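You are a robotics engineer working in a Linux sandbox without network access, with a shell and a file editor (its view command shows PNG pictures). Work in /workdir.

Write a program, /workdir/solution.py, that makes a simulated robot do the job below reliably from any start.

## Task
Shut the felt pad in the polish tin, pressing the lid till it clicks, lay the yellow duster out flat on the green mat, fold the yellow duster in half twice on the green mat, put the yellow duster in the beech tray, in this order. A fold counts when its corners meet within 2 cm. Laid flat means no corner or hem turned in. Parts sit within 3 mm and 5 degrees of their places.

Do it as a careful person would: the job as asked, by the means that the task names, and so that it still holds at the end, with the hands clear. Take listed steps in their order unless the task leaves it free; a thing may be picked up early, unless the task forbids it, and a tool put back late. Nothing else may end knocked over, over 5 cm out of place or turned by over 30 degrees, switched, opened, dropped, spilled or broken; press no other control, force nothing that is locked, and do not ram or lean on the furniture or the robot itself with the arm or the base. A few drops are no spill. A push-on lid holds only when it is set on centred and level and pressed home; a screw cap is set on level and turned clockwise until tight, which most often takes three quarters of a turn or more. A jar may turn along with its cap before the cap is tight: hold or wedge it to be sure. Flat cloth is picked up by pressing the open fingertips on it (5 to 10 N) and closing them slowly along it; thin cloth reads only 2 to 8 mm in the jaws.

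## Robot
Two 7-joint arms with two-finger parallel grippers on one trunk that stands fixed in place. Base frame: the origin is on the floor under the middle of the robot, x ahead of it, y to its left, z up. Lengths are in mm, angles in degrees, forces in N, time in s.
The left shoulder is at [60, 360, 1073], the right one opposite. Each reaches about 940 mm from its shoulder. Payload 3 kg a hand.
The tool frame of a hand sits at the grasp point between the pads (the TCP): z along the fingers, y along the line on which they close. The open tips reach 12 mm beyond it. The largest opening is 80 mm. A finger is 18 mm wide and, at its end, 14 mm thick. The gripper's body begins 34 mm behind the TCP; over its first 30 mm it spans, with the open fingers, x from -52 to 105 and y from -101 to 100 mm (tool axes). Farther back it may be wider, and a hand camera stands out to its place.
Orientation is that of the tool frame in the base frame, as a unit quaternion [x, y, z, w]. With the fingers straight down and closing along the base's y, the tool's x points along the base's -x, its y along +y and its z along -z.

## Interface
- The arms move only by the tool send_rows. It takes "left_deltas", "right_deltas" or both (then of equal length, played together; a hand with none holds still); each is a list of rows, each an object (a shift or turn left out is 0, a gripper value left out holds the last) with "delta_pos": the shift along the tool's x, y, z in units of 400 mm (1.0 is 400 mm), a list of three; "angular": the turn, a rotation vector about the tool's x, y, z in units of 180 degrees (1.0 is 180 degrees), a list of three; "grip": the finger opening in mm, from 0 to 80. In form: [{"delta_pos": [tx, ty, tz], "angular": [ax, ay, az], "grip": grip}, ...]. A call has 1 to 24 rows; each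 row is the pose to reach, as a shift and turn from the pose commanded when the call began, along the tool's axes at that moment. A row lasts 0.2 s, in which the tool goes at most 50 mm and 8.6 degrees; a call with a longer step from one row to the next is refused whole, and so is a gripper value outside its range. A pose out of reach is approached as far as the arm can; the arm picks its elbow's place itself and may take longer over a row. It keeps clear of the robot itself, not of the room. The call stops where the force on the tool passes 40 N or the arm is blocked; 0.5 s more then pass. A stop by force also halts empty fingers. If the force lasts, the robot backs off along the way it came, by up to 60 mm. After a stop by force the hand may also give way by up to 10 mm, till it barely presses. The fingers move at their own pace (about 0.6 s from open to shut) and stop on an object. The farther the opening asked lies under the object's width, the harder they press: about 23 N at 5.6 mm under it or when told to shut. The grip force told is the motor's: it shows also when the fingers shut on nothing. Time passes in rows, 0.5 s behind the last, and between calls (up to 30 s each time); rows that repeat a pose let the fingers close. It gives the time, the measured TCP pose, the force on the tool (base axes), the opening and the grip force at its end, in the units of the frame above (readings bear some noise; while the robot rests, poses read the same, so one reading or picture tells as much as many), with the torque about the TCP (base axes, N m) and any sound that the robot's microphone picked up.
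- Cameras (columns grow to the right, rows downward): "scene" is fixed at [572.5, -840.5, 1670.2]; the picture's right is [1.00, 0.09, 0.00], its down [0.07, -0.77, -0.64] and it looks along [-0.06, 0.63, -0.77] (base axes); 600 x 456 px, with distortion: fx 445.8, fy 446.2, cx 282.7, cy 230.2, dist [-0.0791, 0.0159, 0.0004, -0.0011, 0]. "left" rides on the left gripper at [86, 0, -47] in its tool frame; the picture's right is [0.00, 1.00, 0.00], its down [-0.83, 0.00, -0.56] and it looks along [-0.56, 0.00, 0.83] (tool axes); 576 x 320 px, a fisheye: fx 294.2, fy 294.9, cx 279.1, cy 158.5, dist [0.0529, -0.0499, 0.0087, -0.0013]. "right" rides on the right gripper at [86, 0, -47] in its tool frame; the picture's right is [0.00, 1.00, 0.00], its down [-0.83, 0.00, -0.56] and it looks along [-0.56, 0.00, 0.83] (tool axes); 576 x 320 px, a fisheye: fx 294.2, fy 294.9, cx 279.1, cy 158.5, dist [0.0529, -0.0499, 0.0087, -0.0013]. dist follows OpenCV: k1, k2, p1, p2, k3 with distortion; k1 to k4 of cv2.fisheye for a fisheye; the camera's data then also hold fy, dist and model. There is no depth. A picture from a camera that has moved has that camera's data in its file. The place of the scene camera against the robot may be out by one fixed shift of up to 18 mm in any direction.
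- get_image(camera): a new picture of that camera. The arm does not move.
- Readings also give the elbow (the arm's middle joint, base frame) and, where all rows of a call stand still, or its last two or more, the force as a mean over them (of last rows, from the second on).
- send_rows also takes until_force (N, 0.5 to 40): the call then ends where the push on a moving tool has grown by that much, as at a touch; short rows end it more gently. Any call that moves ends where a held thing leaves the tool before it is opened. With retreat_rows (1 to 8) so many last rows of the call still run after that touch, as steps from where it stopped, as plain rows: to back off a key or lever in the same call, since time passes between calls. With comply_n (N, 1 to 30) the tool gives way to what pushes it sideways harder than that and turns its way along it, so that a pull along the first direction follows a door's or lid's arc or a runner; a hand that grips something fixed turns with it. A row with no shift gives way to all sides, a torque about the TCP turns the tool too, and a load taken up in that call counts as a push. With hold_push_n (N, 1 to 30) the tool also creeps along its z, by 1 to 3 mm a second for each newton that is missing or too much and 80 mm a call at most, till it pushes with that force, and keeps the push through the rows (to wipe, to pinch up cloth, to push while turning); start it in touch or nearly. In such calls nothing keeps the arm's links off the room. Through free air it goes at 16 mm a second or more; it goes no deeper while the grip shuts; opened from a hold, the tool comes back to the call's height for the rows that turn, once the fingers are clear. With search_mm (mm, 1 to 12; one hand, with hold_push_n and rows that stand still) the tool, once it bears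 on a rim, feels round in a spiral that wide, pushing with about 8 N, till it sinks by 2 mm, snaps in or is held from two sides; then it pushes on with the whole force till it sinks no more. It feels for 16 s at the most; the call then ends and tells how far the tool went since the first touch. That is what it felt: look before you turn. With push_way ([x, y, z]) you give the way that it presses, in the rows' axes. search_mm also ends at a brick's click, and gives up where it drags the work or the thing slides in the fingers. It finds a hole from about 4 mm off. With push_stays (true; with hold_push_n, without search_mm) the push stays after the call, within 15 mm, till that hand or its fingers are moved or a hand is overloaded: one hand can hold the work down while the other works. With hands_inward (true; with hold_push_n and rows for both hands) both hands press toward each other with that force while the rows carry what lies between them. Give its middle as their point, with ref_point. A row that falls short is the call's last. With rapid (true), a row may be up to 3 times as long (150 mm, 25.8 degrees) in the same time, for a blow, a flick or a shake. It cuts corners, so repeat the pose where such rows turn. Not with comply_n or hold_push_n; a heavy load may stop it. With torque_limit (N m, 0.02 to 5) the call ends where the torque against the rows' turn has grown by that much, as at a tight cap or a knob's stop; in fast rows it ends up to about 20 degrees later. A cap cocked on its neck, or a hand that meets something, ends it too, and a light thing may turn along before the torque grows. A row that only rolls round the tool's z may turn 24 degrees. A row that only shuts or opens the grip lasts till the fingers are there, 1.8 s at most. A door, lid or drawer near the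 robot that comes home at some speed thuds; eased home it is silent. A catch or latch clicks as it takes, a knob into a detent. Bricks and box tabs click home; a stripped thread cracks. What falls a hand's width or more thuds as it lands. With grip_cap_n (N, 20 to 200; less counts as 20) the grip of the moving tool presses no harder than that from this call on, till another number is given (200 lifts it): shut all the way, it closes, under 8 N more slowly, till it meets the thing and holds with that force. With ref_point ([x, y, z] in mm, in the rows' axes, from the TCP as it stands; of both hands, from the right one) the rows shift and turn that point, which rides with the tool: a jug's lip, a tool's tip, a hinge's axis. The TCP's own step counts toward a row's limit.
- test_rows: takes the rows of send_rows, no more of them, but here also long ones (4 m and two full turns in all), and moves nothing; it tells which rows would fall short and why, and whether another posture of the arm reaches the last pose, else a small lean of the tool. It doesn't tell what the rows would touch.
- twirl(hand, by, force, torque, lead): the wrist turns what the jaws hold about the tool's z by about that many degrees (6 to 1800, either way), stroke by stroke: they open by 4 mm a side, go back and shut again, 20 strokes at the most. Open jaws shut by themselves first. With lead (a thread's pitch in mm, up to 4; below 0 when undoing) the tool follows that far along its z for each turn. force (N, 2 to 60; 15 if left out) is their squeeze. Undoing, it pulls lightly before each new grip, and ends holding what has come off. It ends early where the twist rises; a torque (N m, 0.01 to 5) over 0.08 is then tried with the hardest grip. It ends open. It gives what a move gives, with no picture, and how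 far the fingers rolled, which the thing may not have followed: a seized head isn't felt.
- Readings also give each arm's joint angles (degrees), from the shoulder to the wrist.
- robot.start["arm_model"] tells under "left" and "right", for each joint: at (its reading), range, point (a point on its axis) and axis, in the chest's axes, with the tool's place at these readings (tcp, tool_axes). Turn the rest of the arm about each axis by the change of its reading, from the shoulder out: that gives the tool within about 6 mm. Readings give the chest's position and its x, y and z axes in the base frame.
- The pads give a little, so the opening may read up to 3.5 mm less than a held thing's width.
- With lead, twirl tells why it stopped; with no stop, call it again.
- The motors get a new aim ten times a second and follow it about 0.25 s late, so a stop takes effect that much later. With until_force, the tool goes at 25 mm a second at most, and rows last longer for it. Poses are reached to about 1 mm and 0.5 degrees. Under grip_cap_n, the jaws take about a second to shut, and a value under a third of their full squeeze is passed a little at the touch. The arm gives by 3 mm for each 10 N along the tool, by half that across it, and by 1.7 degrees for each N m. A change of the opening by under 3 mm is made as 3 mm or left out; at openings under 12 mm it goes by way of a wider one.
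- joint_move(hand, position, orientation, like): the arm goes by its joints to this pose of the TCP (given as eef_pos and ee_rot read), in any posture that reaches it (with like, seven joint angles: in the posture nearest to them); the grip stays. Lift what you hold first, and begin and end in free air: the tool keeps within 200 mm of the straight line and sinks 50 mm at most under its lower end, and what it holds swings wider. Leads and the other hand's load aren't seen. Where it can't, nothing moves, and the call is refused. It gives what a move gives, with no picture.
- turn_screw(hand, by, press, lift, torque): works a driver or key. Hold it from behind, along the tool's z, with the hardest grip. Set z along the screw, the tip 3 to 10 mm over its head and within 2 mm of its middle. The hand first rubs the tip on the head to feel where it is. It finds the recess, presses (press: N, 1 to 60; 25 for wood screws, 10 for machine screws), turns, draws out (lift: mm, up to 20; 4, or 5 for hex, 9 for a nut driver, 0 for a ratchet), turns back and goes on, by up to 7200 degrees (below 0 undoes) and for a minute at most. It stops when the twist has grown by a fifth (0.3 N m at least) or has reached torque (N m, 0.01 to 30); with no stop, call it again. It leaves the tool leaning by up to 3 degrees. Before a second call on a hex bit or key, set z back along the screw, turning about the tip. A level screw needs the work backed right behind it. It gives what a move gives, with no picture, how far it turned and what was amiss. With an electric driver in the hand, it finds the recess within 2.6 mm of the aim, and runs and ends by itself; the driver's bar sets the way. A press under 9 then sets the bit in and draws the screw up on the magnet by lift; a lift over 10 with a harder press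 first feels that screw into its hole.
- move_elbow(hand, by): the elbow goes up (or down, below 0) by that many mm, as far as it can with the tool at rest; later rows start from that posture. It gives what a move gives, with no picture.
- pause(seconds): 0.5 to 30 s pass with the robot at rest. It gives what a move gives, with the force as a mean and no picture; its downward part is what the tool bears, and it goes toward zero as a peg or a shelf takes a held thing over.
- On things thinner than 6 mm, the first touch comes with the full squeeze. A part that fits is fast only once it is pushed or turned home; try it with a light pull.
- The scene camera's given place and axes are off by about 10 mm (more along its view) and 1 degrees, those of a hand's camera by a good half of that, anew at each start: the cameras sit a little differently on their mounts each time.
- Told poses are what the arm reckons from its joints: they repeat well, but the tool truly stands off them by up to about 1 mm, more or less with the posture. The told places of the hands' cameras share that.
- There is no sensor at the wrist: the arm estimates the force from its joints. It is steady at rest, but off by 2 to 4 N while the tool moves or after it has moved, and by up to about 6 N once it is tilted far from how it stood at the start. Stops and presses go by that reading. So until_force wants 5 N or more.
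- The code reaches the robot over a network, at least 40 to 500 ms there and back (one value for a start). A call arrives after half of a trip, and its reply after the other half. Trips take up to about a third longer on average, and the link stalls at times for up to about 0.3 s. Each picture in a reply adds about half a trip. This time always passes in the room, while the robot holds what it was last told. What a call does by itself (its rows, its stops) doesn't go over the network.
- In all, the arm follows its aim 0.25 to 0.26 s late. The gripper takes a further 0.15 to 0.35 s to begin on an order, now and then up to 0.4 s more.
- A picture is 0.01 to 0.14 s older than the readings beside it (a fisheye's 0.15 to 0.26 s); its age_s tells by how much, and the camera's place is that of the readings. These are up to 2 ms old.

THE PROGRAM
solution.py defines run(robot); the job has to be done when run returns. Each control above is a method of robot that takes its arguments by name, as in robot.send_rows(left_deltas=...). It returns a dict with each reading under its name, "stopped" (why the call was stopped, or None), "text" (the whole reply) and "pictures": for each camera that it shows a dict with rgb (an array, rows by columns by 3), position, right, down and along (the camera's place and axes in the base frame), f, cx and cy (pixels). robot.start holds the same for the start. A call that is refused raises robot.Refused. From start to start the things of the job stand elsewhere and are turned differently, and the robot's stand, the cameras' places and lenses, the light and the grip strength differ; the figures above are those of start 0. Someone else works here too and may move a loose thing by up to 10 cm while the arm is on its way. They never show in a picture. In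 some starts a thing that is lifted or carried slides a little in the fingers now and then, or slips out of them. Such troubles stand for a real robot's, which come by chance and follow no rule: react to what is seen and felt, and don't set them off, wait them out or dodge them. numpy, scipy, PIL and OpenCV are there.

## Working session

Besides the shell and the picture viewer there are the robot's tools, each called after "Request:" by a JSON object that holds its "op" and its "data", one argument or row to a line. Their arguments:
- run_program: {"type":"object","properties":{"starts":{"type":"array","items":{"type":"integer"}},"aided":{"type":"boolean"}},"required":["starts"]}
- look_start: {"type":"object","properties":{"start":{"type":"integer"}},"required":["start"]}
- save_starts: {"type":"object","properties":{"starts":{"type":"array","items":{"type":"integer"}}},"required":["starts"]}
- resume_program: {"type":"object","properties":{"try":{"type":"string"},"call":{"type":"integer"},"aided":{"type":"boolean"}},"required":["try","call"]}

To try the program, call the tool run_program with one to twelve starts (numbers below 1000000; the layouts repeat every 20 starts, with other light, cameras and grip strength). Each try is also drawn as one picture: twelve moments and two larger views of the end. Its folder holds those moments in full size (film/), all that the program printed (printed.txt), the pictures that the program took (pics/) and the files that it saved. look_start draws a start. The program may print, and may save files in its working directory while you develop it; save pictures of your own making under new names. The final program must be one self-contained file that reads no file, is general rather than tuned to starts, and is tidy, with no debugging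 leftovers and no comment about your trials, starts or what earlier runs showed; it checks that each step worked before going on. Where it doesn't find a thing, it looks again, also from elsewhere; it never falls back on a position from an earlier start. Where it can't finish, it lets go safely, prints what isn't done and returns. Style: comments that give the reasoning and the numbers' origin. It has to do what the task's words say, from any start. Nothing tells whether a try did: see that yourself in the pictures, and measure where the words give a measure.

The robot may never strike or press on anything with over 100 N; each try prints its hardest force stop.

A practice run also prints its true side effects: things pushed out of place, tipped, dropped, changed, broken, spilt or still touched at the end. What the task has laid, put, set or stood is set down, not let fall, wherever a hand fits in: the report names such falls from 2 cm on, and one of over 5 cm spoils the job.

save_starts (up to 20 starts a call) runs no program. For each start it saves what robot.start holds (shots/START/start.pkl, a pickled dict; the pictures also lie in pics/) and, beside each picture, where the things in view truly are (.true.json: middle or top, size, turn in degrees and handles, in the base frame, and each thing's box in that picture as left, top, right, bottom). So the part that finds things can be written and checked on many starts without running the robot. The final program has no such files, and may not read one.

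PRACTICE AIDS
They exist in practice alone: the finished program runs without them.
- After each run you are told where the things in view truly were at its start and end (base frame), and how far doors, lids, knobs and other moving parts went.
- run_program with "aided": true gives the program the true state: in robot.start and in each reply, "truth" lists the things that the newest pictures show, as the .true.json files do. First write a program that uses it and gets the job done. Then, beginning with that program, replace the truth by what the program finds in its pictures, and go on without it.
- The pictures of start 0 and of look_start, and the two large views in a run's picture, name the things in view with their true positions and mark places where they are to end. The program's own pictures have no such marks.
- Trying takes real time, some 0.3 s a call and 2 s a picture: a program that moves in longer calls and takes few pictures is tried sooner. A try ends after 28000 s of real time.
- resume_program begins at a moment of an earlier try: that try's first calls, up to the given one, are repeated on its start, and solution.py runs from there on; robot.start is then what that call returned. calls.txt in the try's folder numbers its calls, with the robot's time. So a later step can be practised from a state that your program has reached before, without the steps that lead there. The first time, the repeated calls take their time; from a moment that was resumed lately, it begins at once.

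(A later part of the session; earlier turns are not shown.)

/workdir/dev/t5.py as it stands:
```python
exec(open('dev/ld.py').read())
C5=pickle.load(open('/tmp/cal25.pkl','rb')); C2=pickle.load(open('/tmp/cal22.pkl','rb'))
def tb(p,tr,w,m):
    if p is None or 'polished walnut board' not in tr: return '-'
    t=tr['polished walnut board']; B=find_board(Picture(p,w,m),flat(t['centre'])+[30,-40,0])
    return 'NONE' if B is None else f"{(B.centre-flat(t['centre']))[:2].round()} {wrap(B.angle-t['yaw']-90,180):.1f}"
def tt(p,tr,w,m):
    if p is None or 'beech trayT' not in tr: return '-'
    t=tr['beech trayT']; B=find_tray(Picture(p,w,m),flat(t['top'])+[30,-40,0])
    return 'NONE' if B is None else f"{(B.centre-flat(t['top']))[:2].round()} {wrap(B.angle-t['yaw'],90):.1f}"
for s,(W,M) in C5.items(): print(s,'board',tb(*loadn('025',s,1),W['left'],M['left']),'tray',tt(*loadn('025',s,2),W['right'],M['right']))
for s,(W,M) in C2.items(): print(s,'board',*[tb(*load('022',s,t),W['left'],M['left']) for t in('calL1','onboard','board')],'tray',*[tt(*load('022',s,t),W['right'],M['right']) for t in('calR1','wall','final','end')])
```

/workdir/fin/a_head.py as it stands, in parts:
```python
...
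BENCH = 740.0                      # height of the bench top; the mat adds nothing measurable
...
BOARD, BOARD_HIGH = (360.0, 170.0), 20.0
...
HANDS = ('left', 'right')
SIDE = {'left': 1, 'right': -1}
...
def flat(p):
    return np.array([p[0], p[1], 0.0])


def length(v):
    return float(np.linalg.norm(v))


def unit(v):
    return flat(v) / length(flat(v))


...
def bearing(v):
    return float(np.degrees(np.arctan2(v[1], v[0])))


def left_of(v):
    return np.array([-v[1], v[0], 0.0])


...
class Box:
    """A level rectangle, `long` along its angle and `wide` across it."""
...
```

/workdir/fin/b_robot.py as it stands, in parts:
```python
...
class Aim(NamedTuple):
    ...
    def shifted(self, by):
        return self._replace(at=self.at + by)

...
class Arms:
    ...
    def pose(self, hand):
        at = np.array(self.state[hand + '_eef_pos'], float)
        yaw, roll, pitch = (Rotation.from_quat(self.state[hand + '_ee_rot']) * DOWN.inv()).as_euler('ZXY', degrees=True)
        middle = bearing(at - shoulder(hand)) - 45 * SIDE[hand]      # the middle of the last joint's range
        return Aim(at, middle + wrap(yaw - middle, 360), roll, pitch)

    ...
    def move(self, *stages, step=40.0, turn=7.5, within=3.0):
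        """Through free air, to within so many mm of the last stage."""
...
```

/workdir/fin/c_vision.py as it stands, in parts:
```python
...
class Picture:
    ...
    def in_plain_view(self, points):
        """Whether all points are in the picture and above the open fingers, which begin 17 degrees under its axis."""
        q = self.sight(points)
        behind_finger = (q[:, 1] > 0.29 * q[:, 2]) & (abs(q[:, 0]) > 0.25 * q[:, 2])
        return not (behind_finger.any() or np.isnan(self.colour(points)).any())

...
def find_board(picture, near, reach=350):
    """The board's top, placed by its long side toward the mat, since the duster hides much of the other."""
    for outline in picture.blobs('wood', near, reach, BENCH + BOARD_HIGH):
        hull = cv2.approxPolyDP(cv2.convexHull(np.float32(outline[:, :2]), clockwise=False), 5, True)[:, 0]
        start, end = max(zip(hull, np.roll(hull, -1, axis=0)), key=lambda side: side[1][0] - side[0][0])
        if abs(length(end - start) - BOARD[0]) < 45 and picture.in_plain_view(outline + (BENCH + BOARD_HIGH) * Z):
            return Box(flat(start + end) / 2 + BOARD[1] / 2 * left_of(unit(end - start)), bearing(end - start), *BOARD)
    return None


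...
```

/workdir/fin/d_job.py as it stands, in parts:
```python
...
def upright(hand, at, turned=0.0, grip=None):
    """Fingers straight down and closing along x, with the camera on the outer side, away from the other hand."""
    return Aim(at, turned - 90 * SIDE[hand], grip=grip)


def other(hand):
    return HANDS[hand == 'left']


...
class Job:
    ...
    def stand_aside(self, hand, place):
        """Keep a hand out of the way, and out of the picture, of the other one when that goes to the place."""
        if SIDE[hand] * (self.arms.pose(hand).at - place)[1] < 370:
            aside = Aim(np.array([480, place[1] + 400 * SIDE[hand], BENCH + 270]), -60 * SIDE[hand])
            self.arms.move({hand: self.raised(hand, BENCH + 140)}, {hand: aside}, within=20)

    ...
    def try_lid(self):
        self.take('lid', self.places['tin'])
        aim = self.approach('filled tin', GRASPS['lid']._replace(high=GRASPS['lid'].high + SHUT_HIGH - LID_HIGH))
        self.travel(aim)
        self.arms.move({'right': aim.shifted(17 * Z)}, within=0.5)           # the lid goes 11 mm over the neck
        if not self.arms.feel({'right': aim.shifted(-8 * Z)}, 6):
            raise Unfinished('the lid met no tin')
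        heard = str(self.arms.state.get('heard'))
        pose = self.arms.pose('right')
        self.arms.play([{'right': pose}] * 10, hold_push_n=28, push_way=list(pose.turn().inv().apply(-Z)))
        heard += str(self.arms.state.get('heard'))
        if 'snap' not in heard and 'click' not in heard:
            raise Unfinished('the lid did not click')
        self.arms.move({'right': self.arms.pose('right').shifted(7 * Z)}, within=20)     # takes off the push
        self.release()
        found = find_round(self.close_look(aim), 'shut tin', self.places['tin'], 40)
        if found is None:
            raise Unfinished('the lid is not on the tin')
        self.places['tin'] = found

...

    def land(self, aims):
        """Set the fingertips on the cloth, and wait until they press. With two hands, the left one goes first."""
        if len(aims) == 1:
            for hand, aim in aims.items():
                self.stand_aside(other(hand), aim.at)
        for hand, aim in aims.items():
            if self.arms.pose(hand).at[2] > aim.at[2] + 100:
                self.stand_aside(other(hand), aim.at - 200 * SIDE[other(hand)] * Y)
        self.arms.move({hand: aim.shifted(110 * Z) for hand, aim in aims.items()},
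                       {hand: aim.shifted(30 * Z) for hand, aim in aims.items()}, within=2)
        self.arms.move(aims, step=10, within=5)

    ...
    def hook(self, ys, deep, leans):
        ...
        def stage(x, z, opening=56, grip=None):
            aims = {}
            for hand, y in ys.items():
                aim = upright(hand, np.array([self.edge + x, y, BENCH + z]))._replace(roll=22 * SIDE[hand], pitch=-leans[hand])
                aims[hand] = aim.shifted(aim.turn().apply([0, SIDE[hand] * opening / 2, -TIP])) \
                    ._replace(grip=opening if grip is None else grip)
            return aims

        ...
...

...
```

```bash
        self.arms.move(stage(-29 - deep + 12, 25), stage(-29 - deep + 12, -deep), step=20, within=1)
        self.arms.move(stage(-4, -deep), step=4, within=5)
        self.arms.move(stage(3, 4), stage(9, 11), step=3, within=5)
        self.arms.play([stage(9, 11, opening) for opening in np.linspace(56, 13, 8)] + [stage(9, 11, 4, 0)] * 3, grip_cap_n=40)
        return min(map(self.arms.opening, ys))

    def unhook(self, hands):
        self.arms.grip(hands, 40)
        self.arms.move({hand: self.arms.pose(hand).shifted(-12 * X) for hand in hands}, step=6, within=10)
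        self.arms.move({hand: self.arms.pose(hand).shifted(70 * Z + 20 * X) for hand in hands}, within=10)

    def bring_to_edge(self, hand, outline, turn, y, overhang, high):
        """Slide the folded duster, turned by 0 or -90 degrees, until it juts out over the bench's near edge."""
        for attempt in range(4):
            box = Box.around(outline, -turn)
            goal = np.array([self.edge - overhang + box.long / 2, y, 0])
            off = box.centre - goal
            if not turn and abs(off[0]) < 2.5 and abs(off[1]) < 15 and abs(box.angle) < 2 or attempt == 3:
                break
            opening = 80 if box.long > 200 else 60
            self.slide(hand, upright(hand, box.centre + (ON_CLOTH + high - 3) * Z, box.angle, opening), upright(hand, goal))
            outline, turn = self.see_duster(goal, high), 0
        if abs(off[0]) > 6:
            raise Unfinished("the duster could not be brought to the bench's edge")
        return outline

    # ------------------------------------------------------------ the duster

    def fetch_duster(self):
        """The duster lies in a Z-shaped pleat along the board. Drag it onto the mat and turn it across the lane."""
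        board = self.see_board()
        strip = Box.around(self.see_duster(board.centre + 50 * Y, BOARD_HIGH + 2))
        # Both fingertips, 47 mm from the TCP, are to bear on the board, and on the pleat where it has three layers.
        spots = [(abs(along) + 3 * abs(across - 12), strip.centre + along * strip.along + across * strip.across)
                 for along in range(-110, 111, 5) for across in range(-15, 21, 5)]
        spots = [(cost + 20 * max(0, 10 + max(board.gap(spot + end * strip.along) for end in (-47, 47))), spot) for cost, spot in spots]
        spot = min(spots, key=lambda choice: choice[0])[1]
        self.land({'left': upright('left', spot + (ON_CLOTH + BOARD_HIGH + 1) * Z, strip.angle, 80)})
        brink = upright('left', spot - (BOARD[1] / 2 + 22 + (spot - board.centre) @ board.across) * board.across, board.angle)
        self.press(['left'], 5, {'left': brink})
        self.arms.move({'left': brink.shifted((ON_CLOTH + 2) * Z)}, step=5, within=5)
        self.press(['left'], 5, {'left': brink.shifted(-60 * board.across)})
        self.press(['left'], 5, {'left': upright('left', self.lane + [(spot - strip.centre) @ strip.along, -30, 0])})
        self.arms.lift(['left'], 60)
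        strip = Box.around(self.see_duster(self.lane, 6))
        if self.mat.gap(strip.centre) > -60:
            raise Unfinished('the duster did not come off the board')
        self.push_board()

        # The pleat's upper hem faces left. A quarter turn makes it face away from the robot, with the lower
        # hem, which runs 9.5 degrees off the outline, square to the lane at the mat's near side.
        goal = self.lane - 140 * X
        for attempt in range(3):
            if attempt and length(strip.centre - goal) < 10 and abs(strip.angle + 99.5) < 3:
                break
            halfway = [] if attempt else [upright('left', self.lane, (strip.angle - 99.5) / 2).shifted(-12 * X)]
            self.slide('left', upright('left', strip.centre + 12 * strip.across + (ON_CLOTH + 1) * Z, strip.angle, 80),
                       *halfway, upright('left', goal + 12 * X, -99.5))
            strip = Box.around(self.see_duster(goal, 6), -100)
        return strip

    def lay_flat(self):
        strip = self.fetch_duster()
        # Places on the pleat are measured from the end of its lower hem, along that hem and across it.
        origin = strip.centre - 125 * strip.along - 51 * strip.across
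        along, across = heading(strip.angle + 9.5), heading(strip.angle + 99.5)
        ends = {'left': (np.array([-8, 36]), np.array([27, 275])), 'right': (np.array([232, 24]), np.array([268, 270]))}

        def stage(share, high, grip=0):
            places = {hand: start + (end - start) * share for hand, (start, end) in ends.items()}
            return {hand: upright(hand, origin + s * along + t * across + (ON_CLOTH + high) * Z, bearing(across), grip)
                    for hand, (s, t) in places.items()}

        # Pinch the top layer 30 mm inside both ends of its hem, and carry that hem over in an arc.
        if not any(self.pinch(stage(0, 1, 38)) for _ in range(3)):
            raise Unfinished('the top layer of the duster could not be pinched')
        self.arms.move(stage(0.12, 75), stage(0.5, 115), stage(0.85, 80), stage(1.04, 30), step=30, within=10)
        self.arms.move(stage(1, 0), step=8, within=5)
        self.press(HANDS, 6, grips=(0, 0, 0, 46, 46))          # opening under pressure spreads the pinched ridges
        self.arms.lift(HANDS, 50)

        for stroke in range(6):
            outline = self.see_duster(self.lane)
            if stroke >= 2 and is_flat(outline):
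                break
            corners = corners_of(outline)
            self.stretch(*(corners[[2, 0]] if stroke % 2 == FIRST else corners[[3, 1]]))
        else:
            raise Unfinished('the duster does not lie flat')
        if max(map(self.mat.gap, corners_of(outline))) > -2:
            box = Box.around(outline)
            self.slide('left', upright('left', box.centre + ON_CLOTH * Z, box.angle, 80), upright('left', self.lane))
        self.duster = self.lane

    def stretch(self, left, right):
        """Shut fingertips draw two opposite corners apart; they slip a little once the diagonal is taut."""
        way, draw = unit(left - right), max(0, CLOTH * 2 ** 0.5 - 6 - length(left - right)) / 2 + 5
        aims = {hand: upright(hand, corner - 32 * SIDE[hand] * way + ON_CLOTH * Z, grip=0) for hand, corner in zip(HANDS, (left, right))}
        self.land(aims)
        self.press(HANDS, 5, {hand: aim.shifted(SIDE[hand] * draw * way) for hand, aim in aims.items()}, step=4)
        self.arms.lift(HANDS, 60)

    def fold_once(self):
        """Lifted by its middle line the duster hangs in two equal halves. Laid down in a drag, they stay so."""
        for _ in range(3):
            corners = corners_of(self.see_duster(self.duster))
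            middles = {'left': corners[2:].mean(axis=0), 'right': corners[:2].mean(axis=0)}
            way = unit(middles['left'] - middles['right'])
            if self.pinch({hand: upright(hand, middle - 22 * SIDE[hand] * way + (ON_CLOTH - 1) * Z, bearing(way) - 90, 44)
                           for hand, middle in middles.items()}):
                break
        else:
            raise Unfinished('the middle of the duster could not be pinched')
        half = length(middles['left'] - middles['right']) / 2 - 22

        def stage(x, high, grip=0):
            return {hand: upright(hand, self.lane + [x, half * SIDE[hand], BENCH + high], grip=grip) for hand in HANDS}

        far = next(x for x in range(175, 0, -5) if all(spare_reach(*item) > 8 for item in stage(x, 175).items()))
        self.arms.move(stage((corners.mean(axis=0) - self.lane)[0], 190), stage(far, 175), step=25, within=10)
        if min(map(self.arms.opening, HANDS)) < 0.8:
            raise Unfinished('the duster slipped from a hand')
        self.arms.move(stage(80, 132), stage(-45, 35), stage(-75, 20), step=20, within=10)
        self.arms.move(stage(-80, 22, 30), stage(-85, 30, 30), stage(-90, 70, 30), step=10, within=10)

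    def fold_twice(self):
        """Turn the half-folded duster end on to the robot, hook both layers of its near end and carry them over."""
        outline = self.see_duster(self.lane, 4)
        box = Box.around(outline)
        if abs(box.long - CLOTH / 2) > 22 or abs(box.wide - CLOTH) > 25:
            raise Unfinished('the first fold is not even')
        # Both arms reach the bench's edge best near the robot's middle.
        y = min(np.clip(0, self.lane[1] - 20, self.lane[1] + 75), self.mat.centre[1] + 115)
        leans = {'left': 12, 'right': 8.4}           # the wrists stand apart, so that the hands fit side by side
        for attempt in range(3):
            outline = self.bring_to_edge('left', outline, 0 if attempt else -90, y, OVER2, 4)
            near_open, far_open, far_folded, _ = corners_of(outline)
            ys = {'left': near_open[1] + 122, 'right': near_open[1] + 17}
            if self.hook(ys, 12, leans) > 1.9:       # a layer reads 1.2 mm
                break
            self.unhook(HANDS)
            outline = self.see_duster(self.duster, 4)
        else:
            raise Unfinished('both layers of the duster could not be hooked')
        far = (far_open[0] + far_folded[0]) / 2

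        def stage(x, high, roll, grip=0):
            skew = (far_open - near_open)[1] * (x - self.edge) / CLOTH
            return {hand: upright(hand, np.array([x, y + 2.5 * SIDE[hand] + skew, BENCH + high]), grip=grip)
                    ._replace(roll=roll * SIDE[hand], pitch=-leans[hand]) for hand, y in ys.items()}

        # The hems lead and end in the jaws' depth, 30 mm beyond the TCP; the fingers roll over with them.
        end = far - BACK
        self.arms.move(stage(self.edge + 25, 60, 22), step=10, within=10)
        self.arms.move(stage(self.edge + 75, 110, 11), stage(far - 160, 120, 0), stage(far - 90, 100, -10),
                       stage(end - 8, 55, -20), stage(end, 30, -20), step=20, within=2)
        self.arms.move(stage(end + 7, 32, -20, 20), stage(end + 22, 45, -20, 30), stage(end + 35, 90, -15, 30), step=10, within=10)
        self.duster = np.array([far - 75, y, 0])

    def see_packet(self, high):
        outline = self.see_duster(self.duster, high)
        box = Box.around(outline)
        if max(abs(box.long - CLOTH / 2), abs(box.wide - CLOTH / 2)) > 28:
            raise Unfinished('the duster does not lie in even quarters')
        return outline

    def put_in_tray(self):
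        """Hook the packet by its last fold, where all layers are joined, and lay it into the tray in a drag."""
        outline = self.see_packet(6)
        tray = self.see_tray()
        for _ in range(3):
            outline = self.bring_to_edge('right', outline, 0, self.lane[1] - 40, OVER3, 6)
            y = Box.around(outline).centre[1]
            if self.hook({'right': y}, DEEP3, {'right': 0}) > HOLD3:
                break
            self.unhook(['right'])
            outline = self.see_duster(self.duster, 6)
        else:
            raise Unfinished('all layers of the duster could not be hooked')

        def stage(way, high, roll=0, grip=0):
            """`way` runs from the tray's middle toward its right wall."""
            at = tray.centre - way * tray.across + (BENCH + high) * Z
            return {'right': Aim(at, tray.angle + 180, -roll, grip=grip)}

        held = self.arms.pose('right')
        self.arms.move({'right': held._replace(at=np.array([self.edge + 25, y, BENCH + 60]))}, step=10, within=10)
        hanging = upright('right', np.array([self.edge + 105, y, BENCH + 210]))
        self.arms.move({'right': hanging.shifted(-10 * X - 50 * Z)}, {'right': hanging},
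                       {'right': hanging._replace(yaw=tray.angle + 180)}, stage(-95, 210), step=20, within=10)
        if self.arms.opening('right') < 1:
            raise Unfinished('the duster slipped from the hand')
        self.arms.move(stage(-95, 162), stage(-60, 140), stage(-10, 95, 10), stage(38, 50, 20), stage(63, 30, 20), step=12, within=10)
        self.arms.move(stage(68, 34, 20, 24), stage(78, 50, 20, 34), stage(83, 90, 10, 34), step=10, within=10)
        self.duster = tray.centre
        if max(map(tray.gap, corners_of(self.see_packet(TRAY_FLOOR + 6)))) > -TRAY_WALL + 3:
            raise Unfinished('the duster does not lie within the tray')

    # ------------------------------------------------------------ ending

    def let_go(self):
        """Set down what is held, cloth included, and clear the hands."""
        if self.held:
            self.free_right_hand()
        holding = [hand for hand in HANDS if 0.8 < self.arms.opening(hand) < 10]
        if holding:
            self.arms.move({hand: self.arms.pose(hand).shifted(-max(0, self.arms.pose(hand).at[2] - BENCH - 45) * Z)
                            for hand in holding}, step=15, within=20)
        self.arms.grip(HANDS, 40)
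        self.arms.move({hand: self.raised(hand, BENCH + 140) for hand in HANDS}, within=20)


FIRST, OVER2, BACK, OVER3, DEEP3, HOLD3 = 0, 13, 31, 20, 16, 2.0


def run(robot):
    job = Job(robot)
    steps = [('find the mat', job.survey), ('put the pad in the tin', job.put_pad_in_tin), ('shut the tin', job.shut_tin),
             ('clear the mat', job.make_room), ('lay the duster flat', job.lay_flat), ('fold it once', job.fold_once),
             ('fold it again', job.fold_twice), ('put it in the tray', job.put_in_tray),
             ('put back what was moved aside', job.put_back)]
    for index, (_, step) in enumerate(steps):
        try:
            step()
        except (Unfinished, robot.Refused) as trouble:
            print(f'Stopped: {trouble}. Not done: ' + ', '.join(name for name, _ in steps[index:]) + '.')
            try:
                job.let_go()
                job.put_back()
            except (Unfinished, robot.Refused) as trouble:
                print(f'Could not tidy up: {trouble}.')
            return
    print('Done.')
E
python - <<'E'
s=open('/workdir/fin/a_head.py').read()
s=s.replace("""    def corners(self):""","""    def toward(self, other, share):
        return Box(self.centre + (other.centre - self.centre) * share, self.angle + (other.angle - self.angle) * share,
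                   self.long, self.wide)

    def corners(self):""")
open('/workdir/fin/a_head.py','w').write(s)
E
sed -i "s/'attempt', /'attempt', 'persist', 'view', 'search', 'step', 'finder', /" dev/shim.py
sh dev/mk.sh fin/a_head.py fin/b_robot.py fin/c_vision.py fin/d_job.py dev/shim.py
cat > /tmp/c.py <<'E'
exec(open('dev/ld.py').read()); exec(open('fin/b_robot.py').read()); exec(open('fin/d_job.py').read())
Rot=Rotation
def tool(yaw=0.0, pitch=0.0, roll=0.0): return (Rot.from_euler('z', yaw, degrees=True) * Rot.from_quat([0, 1, 0, 0])* Rot.from_euler('y', pitch, degrees=True))
Ry=lambda a:Rot.from_euler('y',a,degrees=True)
for h in HANDS:
    a=upright(h,Z)._replace(roll=22*SIDE[h],pitch=-12); R=Ry(-22)*tool(-SIDE[h]*90,-12); print((a.turn().inv()*R).magnitude(), a.turn().apply([0,SIDE[h],0]).round(2).tolist())
ta=10; R=Rot.from_euler('z',ta+90,degrees=True)*Ry(-20)*tool(90); print((Aim(Z,ta+180,-20).turn().inv()*R).magnitude())
E
python /tmp/c.py
```

```text
4 board NONE tray [-0. -1.] 0.4
1 board [-1.  4.] 0.2 tray [-1.  0.] -0.3
9 board NONE tray [-0. -0.] -0.3
15 board [5. 4.] -0.2 tray [1. 0.] -0.4
17 board NONE tray [-1.  2.] -0.3
19 board NONE tray [1. 0.] 0.2
13 board NONE tray [-1. -1.] -0.1
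10 board [-1.  3.] -0.3 tray NONE
1 board NONE NONE [-1.  2.] 0.2 tray [1. 2.] -0.4 NONE [-0. -0.] 0.6 [0. 0.] 0.3
10 board NONE NONE - tray [-1. -0.] -0.1 [40.  1.] 0.1 [-2.  0.] 0.1 [-1. -0.] -0.3
15 board NONE NONE [1. 4.] -0.5 tray [-1. -1.] -0.4 NONE [ 0. -1.] -0.2 [-1. -1.] 0.2
6 board NONE NONE - tray [-1.  2.] 0.2 NONE [-2.  1.] 0.3 [-0.  1.] -0.5
2 board NONE NONE [1. 1.] 0.3 tray [-1. -0.] -0.2 NONE [-2. -1.] 0.2 [-1. -0.] 0.1
16 board NONE NONE - tray [-1. -1.] -0.3 NONE [-1.  0.] -0.2 [-2. -1.] -0.1
19 board NONE NONE - tray [3. 2.] 0.3 NONE [ 3. -2.] 0.4 [ 4. -2.] 0.5
12 board NONE NONE - tray [1. 1.] -0.2 NONE [-0.  1.] -0.1 [-0.  1.] -0.3
13 board - - - tray [-2.  0.] -0.1 NONE [-1. -2.] 0.2 [-1. -1.] 0.2
4 board NONE [-13.   0.] -0.7 [-9.  5.] -0.6 tray [-4. -1.] 0.4 NONE - -
9 board NONE NONE - tray [-0. -1.] -0.3 [-1.  0.] -0.6 - -
17 board NONE NONE [-1.  5.] -1.0 tray NONE NONE - -
1.32067040017019e-16 [0.93, 0.0, 0.37]
1.32067040017019e-16 [0.93, -0.0, 0.37]
3.7157239305919993e-16
```

```bash
cd /workdir && python - <<'E'
s=open('fin/c_vision.py').read()
s=s.replace("""        if abs(length(end - start) - BOARD[0]) < 45 and picture.in_plain_view(outline + (BENCH + BOARD_HIGH) * Z):
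            return Box(flat(start + end) / 2 + BOARD[1] / 2 * left_of(unit(end - start)), bearing(end - start), *BOARD)
""","""        middle, way = flat(start + end) / 2, unit(end - start)
        ends = middle + np.outer([-0.52, 0.52], flat(end - start)) + (BENCH + BOARD_HIGH) * Z
        if abs(length(end - start) - BOARD[0]) < 45 and picture.in_plain_view(ends):
            # Against the mat, blur takes 3 mm off the dark wood.
            return Box(middle + (BOARD[1] / 2 - 3) * left_of(way), bearing(way), *BOARD)
""")
open('fin/c_vision.py','w').write(s)
s=open('fin/d_job.py').read()
a=s.index("    def land("); b=s.index("        self.arms.move({hand: aim.shifted(110 * Z)")
s=s[:a]+'''    def make_way(self, aims):
        for hand in set(HANDS) - set(aims):
            self.stand_aside(hand, aims[other(hand)].at)

    def land(self, aims):
        """Set the fingertips on the cloth."""
        self.make_way(aims)
'''+s[b:]
s=s.replace("""        for hand, y in ys.items():
            self.stand_aside(other(hand), y * Y) if len(ys) == 1 else None
            self.arms.move({hand: upright(hand, np.array([self.edge + 125, y + 30 * SIDE[hand], BENCH + 160]))}, within=10)
        self.arms.move(stage(45, 70))
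""","""        ready = {hand: upright(hand, np.array([self.edge + 125, y + 30 * SIDE[hand], BENCH + 160])) for hand, y in ys.items()}
        self.make_way(ready)
        self.arms.move(ready, stage(45, 70))
""")
s=s.replace("""        self.arms.move({'right': self.arms.pose('right').shifted(7 * Z)}, within=20)     # takes off the push
""","")
open('fin/d_job.py','w').write(s)
E
python dev/t5.py | cut -d't' -f1; sh dev/mk.sh fin/a_head.py fin/b_robot.py fin/c_vision.py fin/d_job.py dev/shim.py; python -m pyflakes solution.py 2>&1 | head
```

```text
4 board NONE 
1 board NONE 
9 board NONE 
15 board [6. 1.] -0.2 
17 board [-1.  0.] -0.2 
19 board [13. -6.] 0.3 
13 board [-10.  47.] 19.4 
10 board [-1. -0.] -0.3 
1 board [-10.  -4.] -0.4 NONE [-2. -1.] 0.2 
10 board NONE NONE - 
15 board NONE NONE [1. 1.] -0.5 
6 board [-2. -4.] -0.7 NONE - 
2 board [-13.  -4.] -0.3 NONE [-0. -2.] 0.3 
16 board NONE NONE - 
19 board NONE NONE - 
12 board NONE NONE - 
13 board - - - 
4 board NONE [-14.  -3.] -0.7 [-10.   2.] -0.6 
9 board NONE NONE - 
17 board NONE NONE [0. 3.] -1.0 
python3.13: No module named pyflakes<string>:46: RuntimeWarning: invalid value encountered in divide
```

Request:
{"op": "run_program", "data": {
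  "starts": [4,10],
  "aided": true
}}

```text
start 4: the program ran to its end; ended at 402 s after 262 calls; force stops 0; side effects: none; picture: runs/026_start4/film.png
truly, at the start (base frame, mm): polish tin middle [816.0, -485.0, 760.0], turned -64.0 degrees; felt pad middle [892.0, -272.0, 749.0], turned 143.0 degrees; red tin lid middle [689.0, -585.0, 748.0], turned 69.0 degrees; yellow duster middle [569.0, 218.0, 755.0], its own corners [[449.0, 163.0, 741.0], [399.0, 227.0, 741.0], [692.0, 274.0, 743.0], [737.0, 204.0, 753.0]], 38% lying open; green mat top [588.0, -100.0, 740.0], turned -90.0 degrees; beech tray top [566.0, -324.0, 746.0], turned -69.0 degrees; polished walnut board middle [705.0, 117.0, 750.0], turned -109.0 degrees; raised ash panel middle [613.0, 385.0, 808.0], turned -90.0 degrees
truly, at the end (base frame, mm): polish tin middle [816.0, -485.0, 760.0], turned -64.0 degrees; felt pad middle [892.0, -196.0, 749.0], turned 140.0 degrees; red tin lid middle [689.0, -585.0, 748.0], turned 69.0 degrees; yellow duster middle [569.0, 218.0, 755.0], its own corners [[449.0, 163.0, 741.0], [399.0, 227.0, 741.0], [692.0, 274.0, 743.0], [737.0, 204.0, 753.0]], 38% lying open; green mat top [588.0, -100.0, 740.0], turned -90.0 degrees; beech tray top [566.0, -324.0, 746.0], turned -69.0 degrees; raised ash panel middle [613.0, 385.0, 808.0], turned -90.0 degrees; oak end rail middle [468.0, 360.0, 750.0], turned -91.0 degrees; oak double grooved rail middle [468.0, 430.0, 750.0], turned -88.0 degrees; raised ash panel middle [683.0, 385.0, 808.0], turned -90.0 degrees; oak end rail middle [468.0, 500.0, 750.0], turned -85.0 degrees; beech tray middle [566.0, -324.0, 753.0], turned -69.0 degrees; polished walnut board middle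 [705.0, 117.0, 750.0], turned -109.0 degrees
Trying again: the empty tin does not stay in one place.
Trying again: the empty tin does not stay in one place.
Trying again: the empty tin does not stay in one place.
Stopped: the empty tin does not stay in one place. Not done: put the pad in the tin, shut the tin, clear the mat, lay the duster flat, fold it once, fold it again, put it in the tray, put back what was moved aside.

start 10: the program ran to its end; ended at 448 s after 267 calls; force stops 0; side effects: none; picture: runs/026_start10/film.png
truly, at the start (base frame, mm): polish tin middle [582.0, -373.0, 760.0], turned -51.0 degrees; felt pad middle [704.0, -296.0, 749.0], turned -123.0 degrees; red tin lid middle [755.0, -384.0, 748.0], turned 90.0 degrees; yellow duster middle [467.0, 292.0, 764.0], its own corners [[344.0, 233.0, 761.0], [297.0, 298.0, 759.0], [591.0, 354.0, 770.0], [639.0, 281.0, 761.0]], 37% lying open; green mat top [488.0, 0.0, 740.0], turned -90.0 degrees; beech tray top [407.0, -306.0, 746.0], turned -89.0 degrees; beech tray middle [407.0, -306.0, 753.0], turned -89.0 degrees; polished walnut board middle [490.0, 244.0, 750.0], turned -93.0 degrees; raised ash panel middle [583.0, 485.0, 808.0], turned -90.0 degrees; raised ash panel middle [513.0, 485.0, 808.0], turned -90.0 degrees
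truly, at the end (base frame, mm): polish tin middle [583.0, -372.0, 760.0], turned -51.0 degrees; red tin lid middle [583.0, -372.0, 778.0], turned 80.0 degrees; yellow duster middle [400.0, 0.0, 743.0], its own corners [[557.0, -68.0, 741.0], [553.0, -67.0, 744.0], [248.0, -75.0, 743.0], [252.0, -73.0, 741.0]], 51% lying open; green mat top [488.0, 0.0, 740.0], turned -90.0 degrees; beech tray top [406.0, -307.0, 746.0], turned -89.0 degrees; polished walnut board middle [490.0, 244.0, 750.0], turned -93.0 degrees; beech tray middle [406.0, -307.0, 753.0], turned -89.0 degrees; raised ash panel middle [513.0, 485.0, 808.0], turned -90.0 degrees
Stopped: a place is out of reach. Not done: fold it again, put it in the tray, put back what was moved aside.
```

```bash
cd /workdir; wc -l fin/*; cat fin/a_head.py fin/b_robot.py
```

```text
  102 fin/a_head.py
  113 fin/b_robot.py
  286 fin/c_vision.py
  663 fin/d_job.py
 1164 total
"""Shut the felt pad in the polish tin; lay the duster flat on the mat, fold it twice, put it in the tray.

Everything is located with the two hand cameras, which are first calibrated against the mat's edges.
Lengths are in mm and angles in degrees, in the base frame. The bench and the mat are square to the
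robot, with the mat's tray side to the right (-y) and its board side to the left (+y).
"""
from typing import NamedTuple

import cv2
import numpy as np
from scipy.ndimage import gaussian_filter1d
from scipy.optimize import least_squares
from scipy.spatial.transform import Rotation

# Sizes of the things, as measured on them. Places are never assumed.
BENCH = 740.0                      # height of the bench top; the mat adds nothing measurable
MAT = 420.0, 400.0                 # along x and along y
TRAY_SIDE, TRAY_HIGH, TRAY_WALL, TRAY_FLOOR = 236.0, 26.0, 7.0, 6.0
BOARD, BOARD_HIGH = (360.0, 170.0), 20.0
TIN_RADIUS, TIN_HIGH, TIN_MOUTH, TIN_RED = 28.0, 40.2, 24.8, 26.5   # mouth: inner radius; red: height of the paint
LID_RADIUS, LID_HIGH, SHUT_HIGH = 28.7, 14.5, 44.5                  # shut: height of the tin with its lid home
PAD_RADIUS, PAD_HIGH = 20.0, 15.2
CLOTH = 304.0                      # side of the duster when it lies flat

TIP, FINGER = 12.0, 14.0           # the tips reach this far beyond the TCP and are this thick
HANDS = ('left', 'right')
SIDE = {'left': 1, 'right': -1}
X, Y, Z = np.eye(3)


class Unfinished(Exception):
    """A step could not be completed."""


# ---------------------------------------------------------------- geometry

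def flat(p):
    return np.array([p[0], p[1], 0.0])


def length(v):
    return float(np.linalg.norm(v))


def unit(v):
    return flat(v) / length(flat(v))


def heading(angle):
    """Level unit vector, or one per angle."""
    a = np.radians(angle)
    return np.stack([np.cos(a), np.sin(a), np.zeros_like(a)], axis=-1)


def bearing(v):
    return float(np.degrees(np.arctan2(v[1], v[0])))


def left_of(v):
    return np.array([-v[1], v[0], 0.0])


def wrap(angle, period):
    return (angle + period / 2) % period - period / 2


class Box:
    """A level rectangle, `long` along its angle and `wide` across it."""

    def __init__(self, centre, angle, long, wide):
        self.centre, self.angle, self.long, self.wide = flat(centre), float(angle), float(long), float(wide)
        self.along, self.across = heading(self.angle), heading(self.angle + 90)

    @classmethod
    def around(cls, points, near=0.0):
        """The smallest box around the points, with its angle within 45 degrees of `near`."""
        centre, size, angle = cv2.minAreaRect(np.float32(points[:, :2]))
        turned = near + wrap(angle - near, 90)
        swap = round((angle - turned) / 90) % 2
        return cls(centre, turned, size[swap], size[1 - swap])

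    def toward(self, other, share):
        return Box(self.centre + (other.centre - self.centre) * share, self.angle + (other.angle - self.angle) * share,
                   self.long, self.wide)

    def corners(self):
        return np.array([self.centre + a * self.long / 2 * self.along + b * self.wide / 2 * self.across
                         for a, b in ((-1, -1), (1, -1), (1, 1), (-1, 1))])

    def gap(self, point):
        """Distance of a point from the box, negative inside it."""
        return -cv2.pointPolygonTest(np.float32(self.corners()[:, :2]), (float(point[0]), float(point[1])), True)

    def rim(self, count=60):
        """Points along the four sides, with their outward normals."""
        corners = self.corners()
        share = np.linspace(0.03, 0.97, count)[:, None]
        sides = list(zip(corners, np.roll(corners, -1, axis=0)))
        return (np.vstack([p + (q - p) * share for p, q in sides]),
                np.vstack([np.tile(-left_of(unit(q - p)), (count, 1)) for p, q in sides]))


# ---------------------------------------------------------------- the arms

DOWN = Rotation.from_quat([0, 1, 0, 0])


class Aim(NamedTuple):
    """A pose of a hand, and the opening to have there (None keeps it).

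    At yaw 0 the camera is on the robot's side of the fingers. A positive pitch swings the fingers
    toward the camera's side; roll swings them along the line on which they close."""
    at: np.ndarray
    yaw: float
    roll: float = 0.0
    pitch: float = 0.0
    grip: float = None

    def turn(self):
        return Rotation.from_euler('ZXY', self[1:4], degrees=True) * DOWN

    def shifted(self, by):
        return self._replace(at=self.at + by)

    def toward(self, other, share):
        return Aim(*(a + (b - a) * share for a, b in zip(self[:4], other[:4])), other.grip)


def shoulder(hand):
    return np.array([60.0, 360.0 * SIDE[hand], 1073.0])


def spare_reach(hand, aim):
    """How far the arm is from being stretched out. The wrist lies 207 behind the TCP and 88 toward the
    shoulder, and gets 712 from the shoulder."""
    along = aim.turn().apply(Z)
    out = aim.at - shoulder(hand)
    out -= along * (out @ along)
    return 712 - length(aim.at - 207 * along - 88 * out / length(out) - shoulder(hand))


class Arms:
    """Moves in the base frame. Every call starts from the measured pose, so no error is carried along."""

    def __init__(self, robot):
        self.robot, self.state = robot, robot.start

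    def pose(self, hand):
        at = np.array(self.state[hand + '_eef_pos'], float)
        yaw, roll, pitch = (Rotation.from_quat(self.state[hand + '_ee_rot']) * DOWN.inv()).as_euler('ZXY', degrees=True)
        middle = bearing(at - shoulder(hand)) - 45 * SIDE[hand]      # the middle of the last joint's range
        return Aim(at, middle + wrap(yaw - middle, 360), roll, pitch)

    def opening(self, hand):
        return self.state[hand + '_opening']

    def play(self, rows, **options):
        """One call; each row maps hands to aims. Returns whether it ended at a touch that was asked for."""
        for hand in rows[0]:
            start = self.pose(hand)
            back = start.turn().inv()
            options[hand + '_deltas'] = [
                {'delta_pos': list(back.apply(aim.at - start.at) / 400),
                 'angular': list((back * aim.turn()).as_rotvec() / np.pi),
                 **({} if aim.grip is None else {'grip': float(aim.grip)})} for aim in (row[hand] for row in rows)]
        self.state = self.robot.send_rows(**options)
        stopped = self.state['stopped']
        if stopped and 'as was asked' not in stopped:
            raise Unfinished(f'a move was stopped ({stopped})')
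        return bool(stopped)

    def rows(self, stages, step, turn):
        """Straight lines through the stages, in rows of at most `step` mm and `turn` degrees."""
        rows, last = [], {hand: self.pose(hand) for hand in stages[0]}
        for stage in stages:
            count = int(np.ceil(max(max(length(aim.at - last[hand].at) / step,
                                        length(np.subtract(aim[1:4], last[hand][1:4])) / turn, 1)
                                    for hand, aim in stage.items())))
            rows += [{hand: last[hand].toward(aim, (i + 1) / count) for hand, aim in stage.items()} for i in range(count)]
            last = stage
        return rows

    def miss(self, stage):
        return max(length(aim.at - self.pose(hand).at) for hand, aim in stage.items())

    def move(self, *stages, step=40.0, turn=7.5, within=3.0):
        """Through free air, to within so many mm of the last stage."""
        rows = self.rows(stages, step, turn)
        while rows:
            # An arm that lags or fell short at the end of a call first catches up with its line.
            rows = self.rows(rows[:1], 45.0, 8.0) + rows[1:]
            self.play(rows[:24])
            rows = rows[24:]
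        for _ in range(2):
            if self.miss(stages[-1]) > within:
                self.play(self.rows(stages[-1:], 20.0, 4.0)[:24])
        if self.miss(stages[-1]) > within + 6:
            raise Unfinished('a place is out of reach')

    def feel(self, stage, force=7):
        """Slowly toward the stage; returns whether something was touched on the way."""
        return self.play(self.rows([stage], 4.0, 4.0), until_force=force)

    def grip(self, hands, opening, cap=40):
        self.state = self.robot.send_rows(**{hand + '_deltas': [{'grip': opening}] for hand in hands}, grip_cap_n=cap)

    def lift(self, hands, by):
        self.move({hand: self.pose(hand).shifted(by * Z) for hand in hands})

    def shot(self, hand):
        """The fisheyes' pictures are a quarter of a second old, so the arm first comes to rest."""
        self.state = self.robot.pause(seconds=0.5)
        return self.robot.get_image(camera=hand)['pictures'][hand]
```

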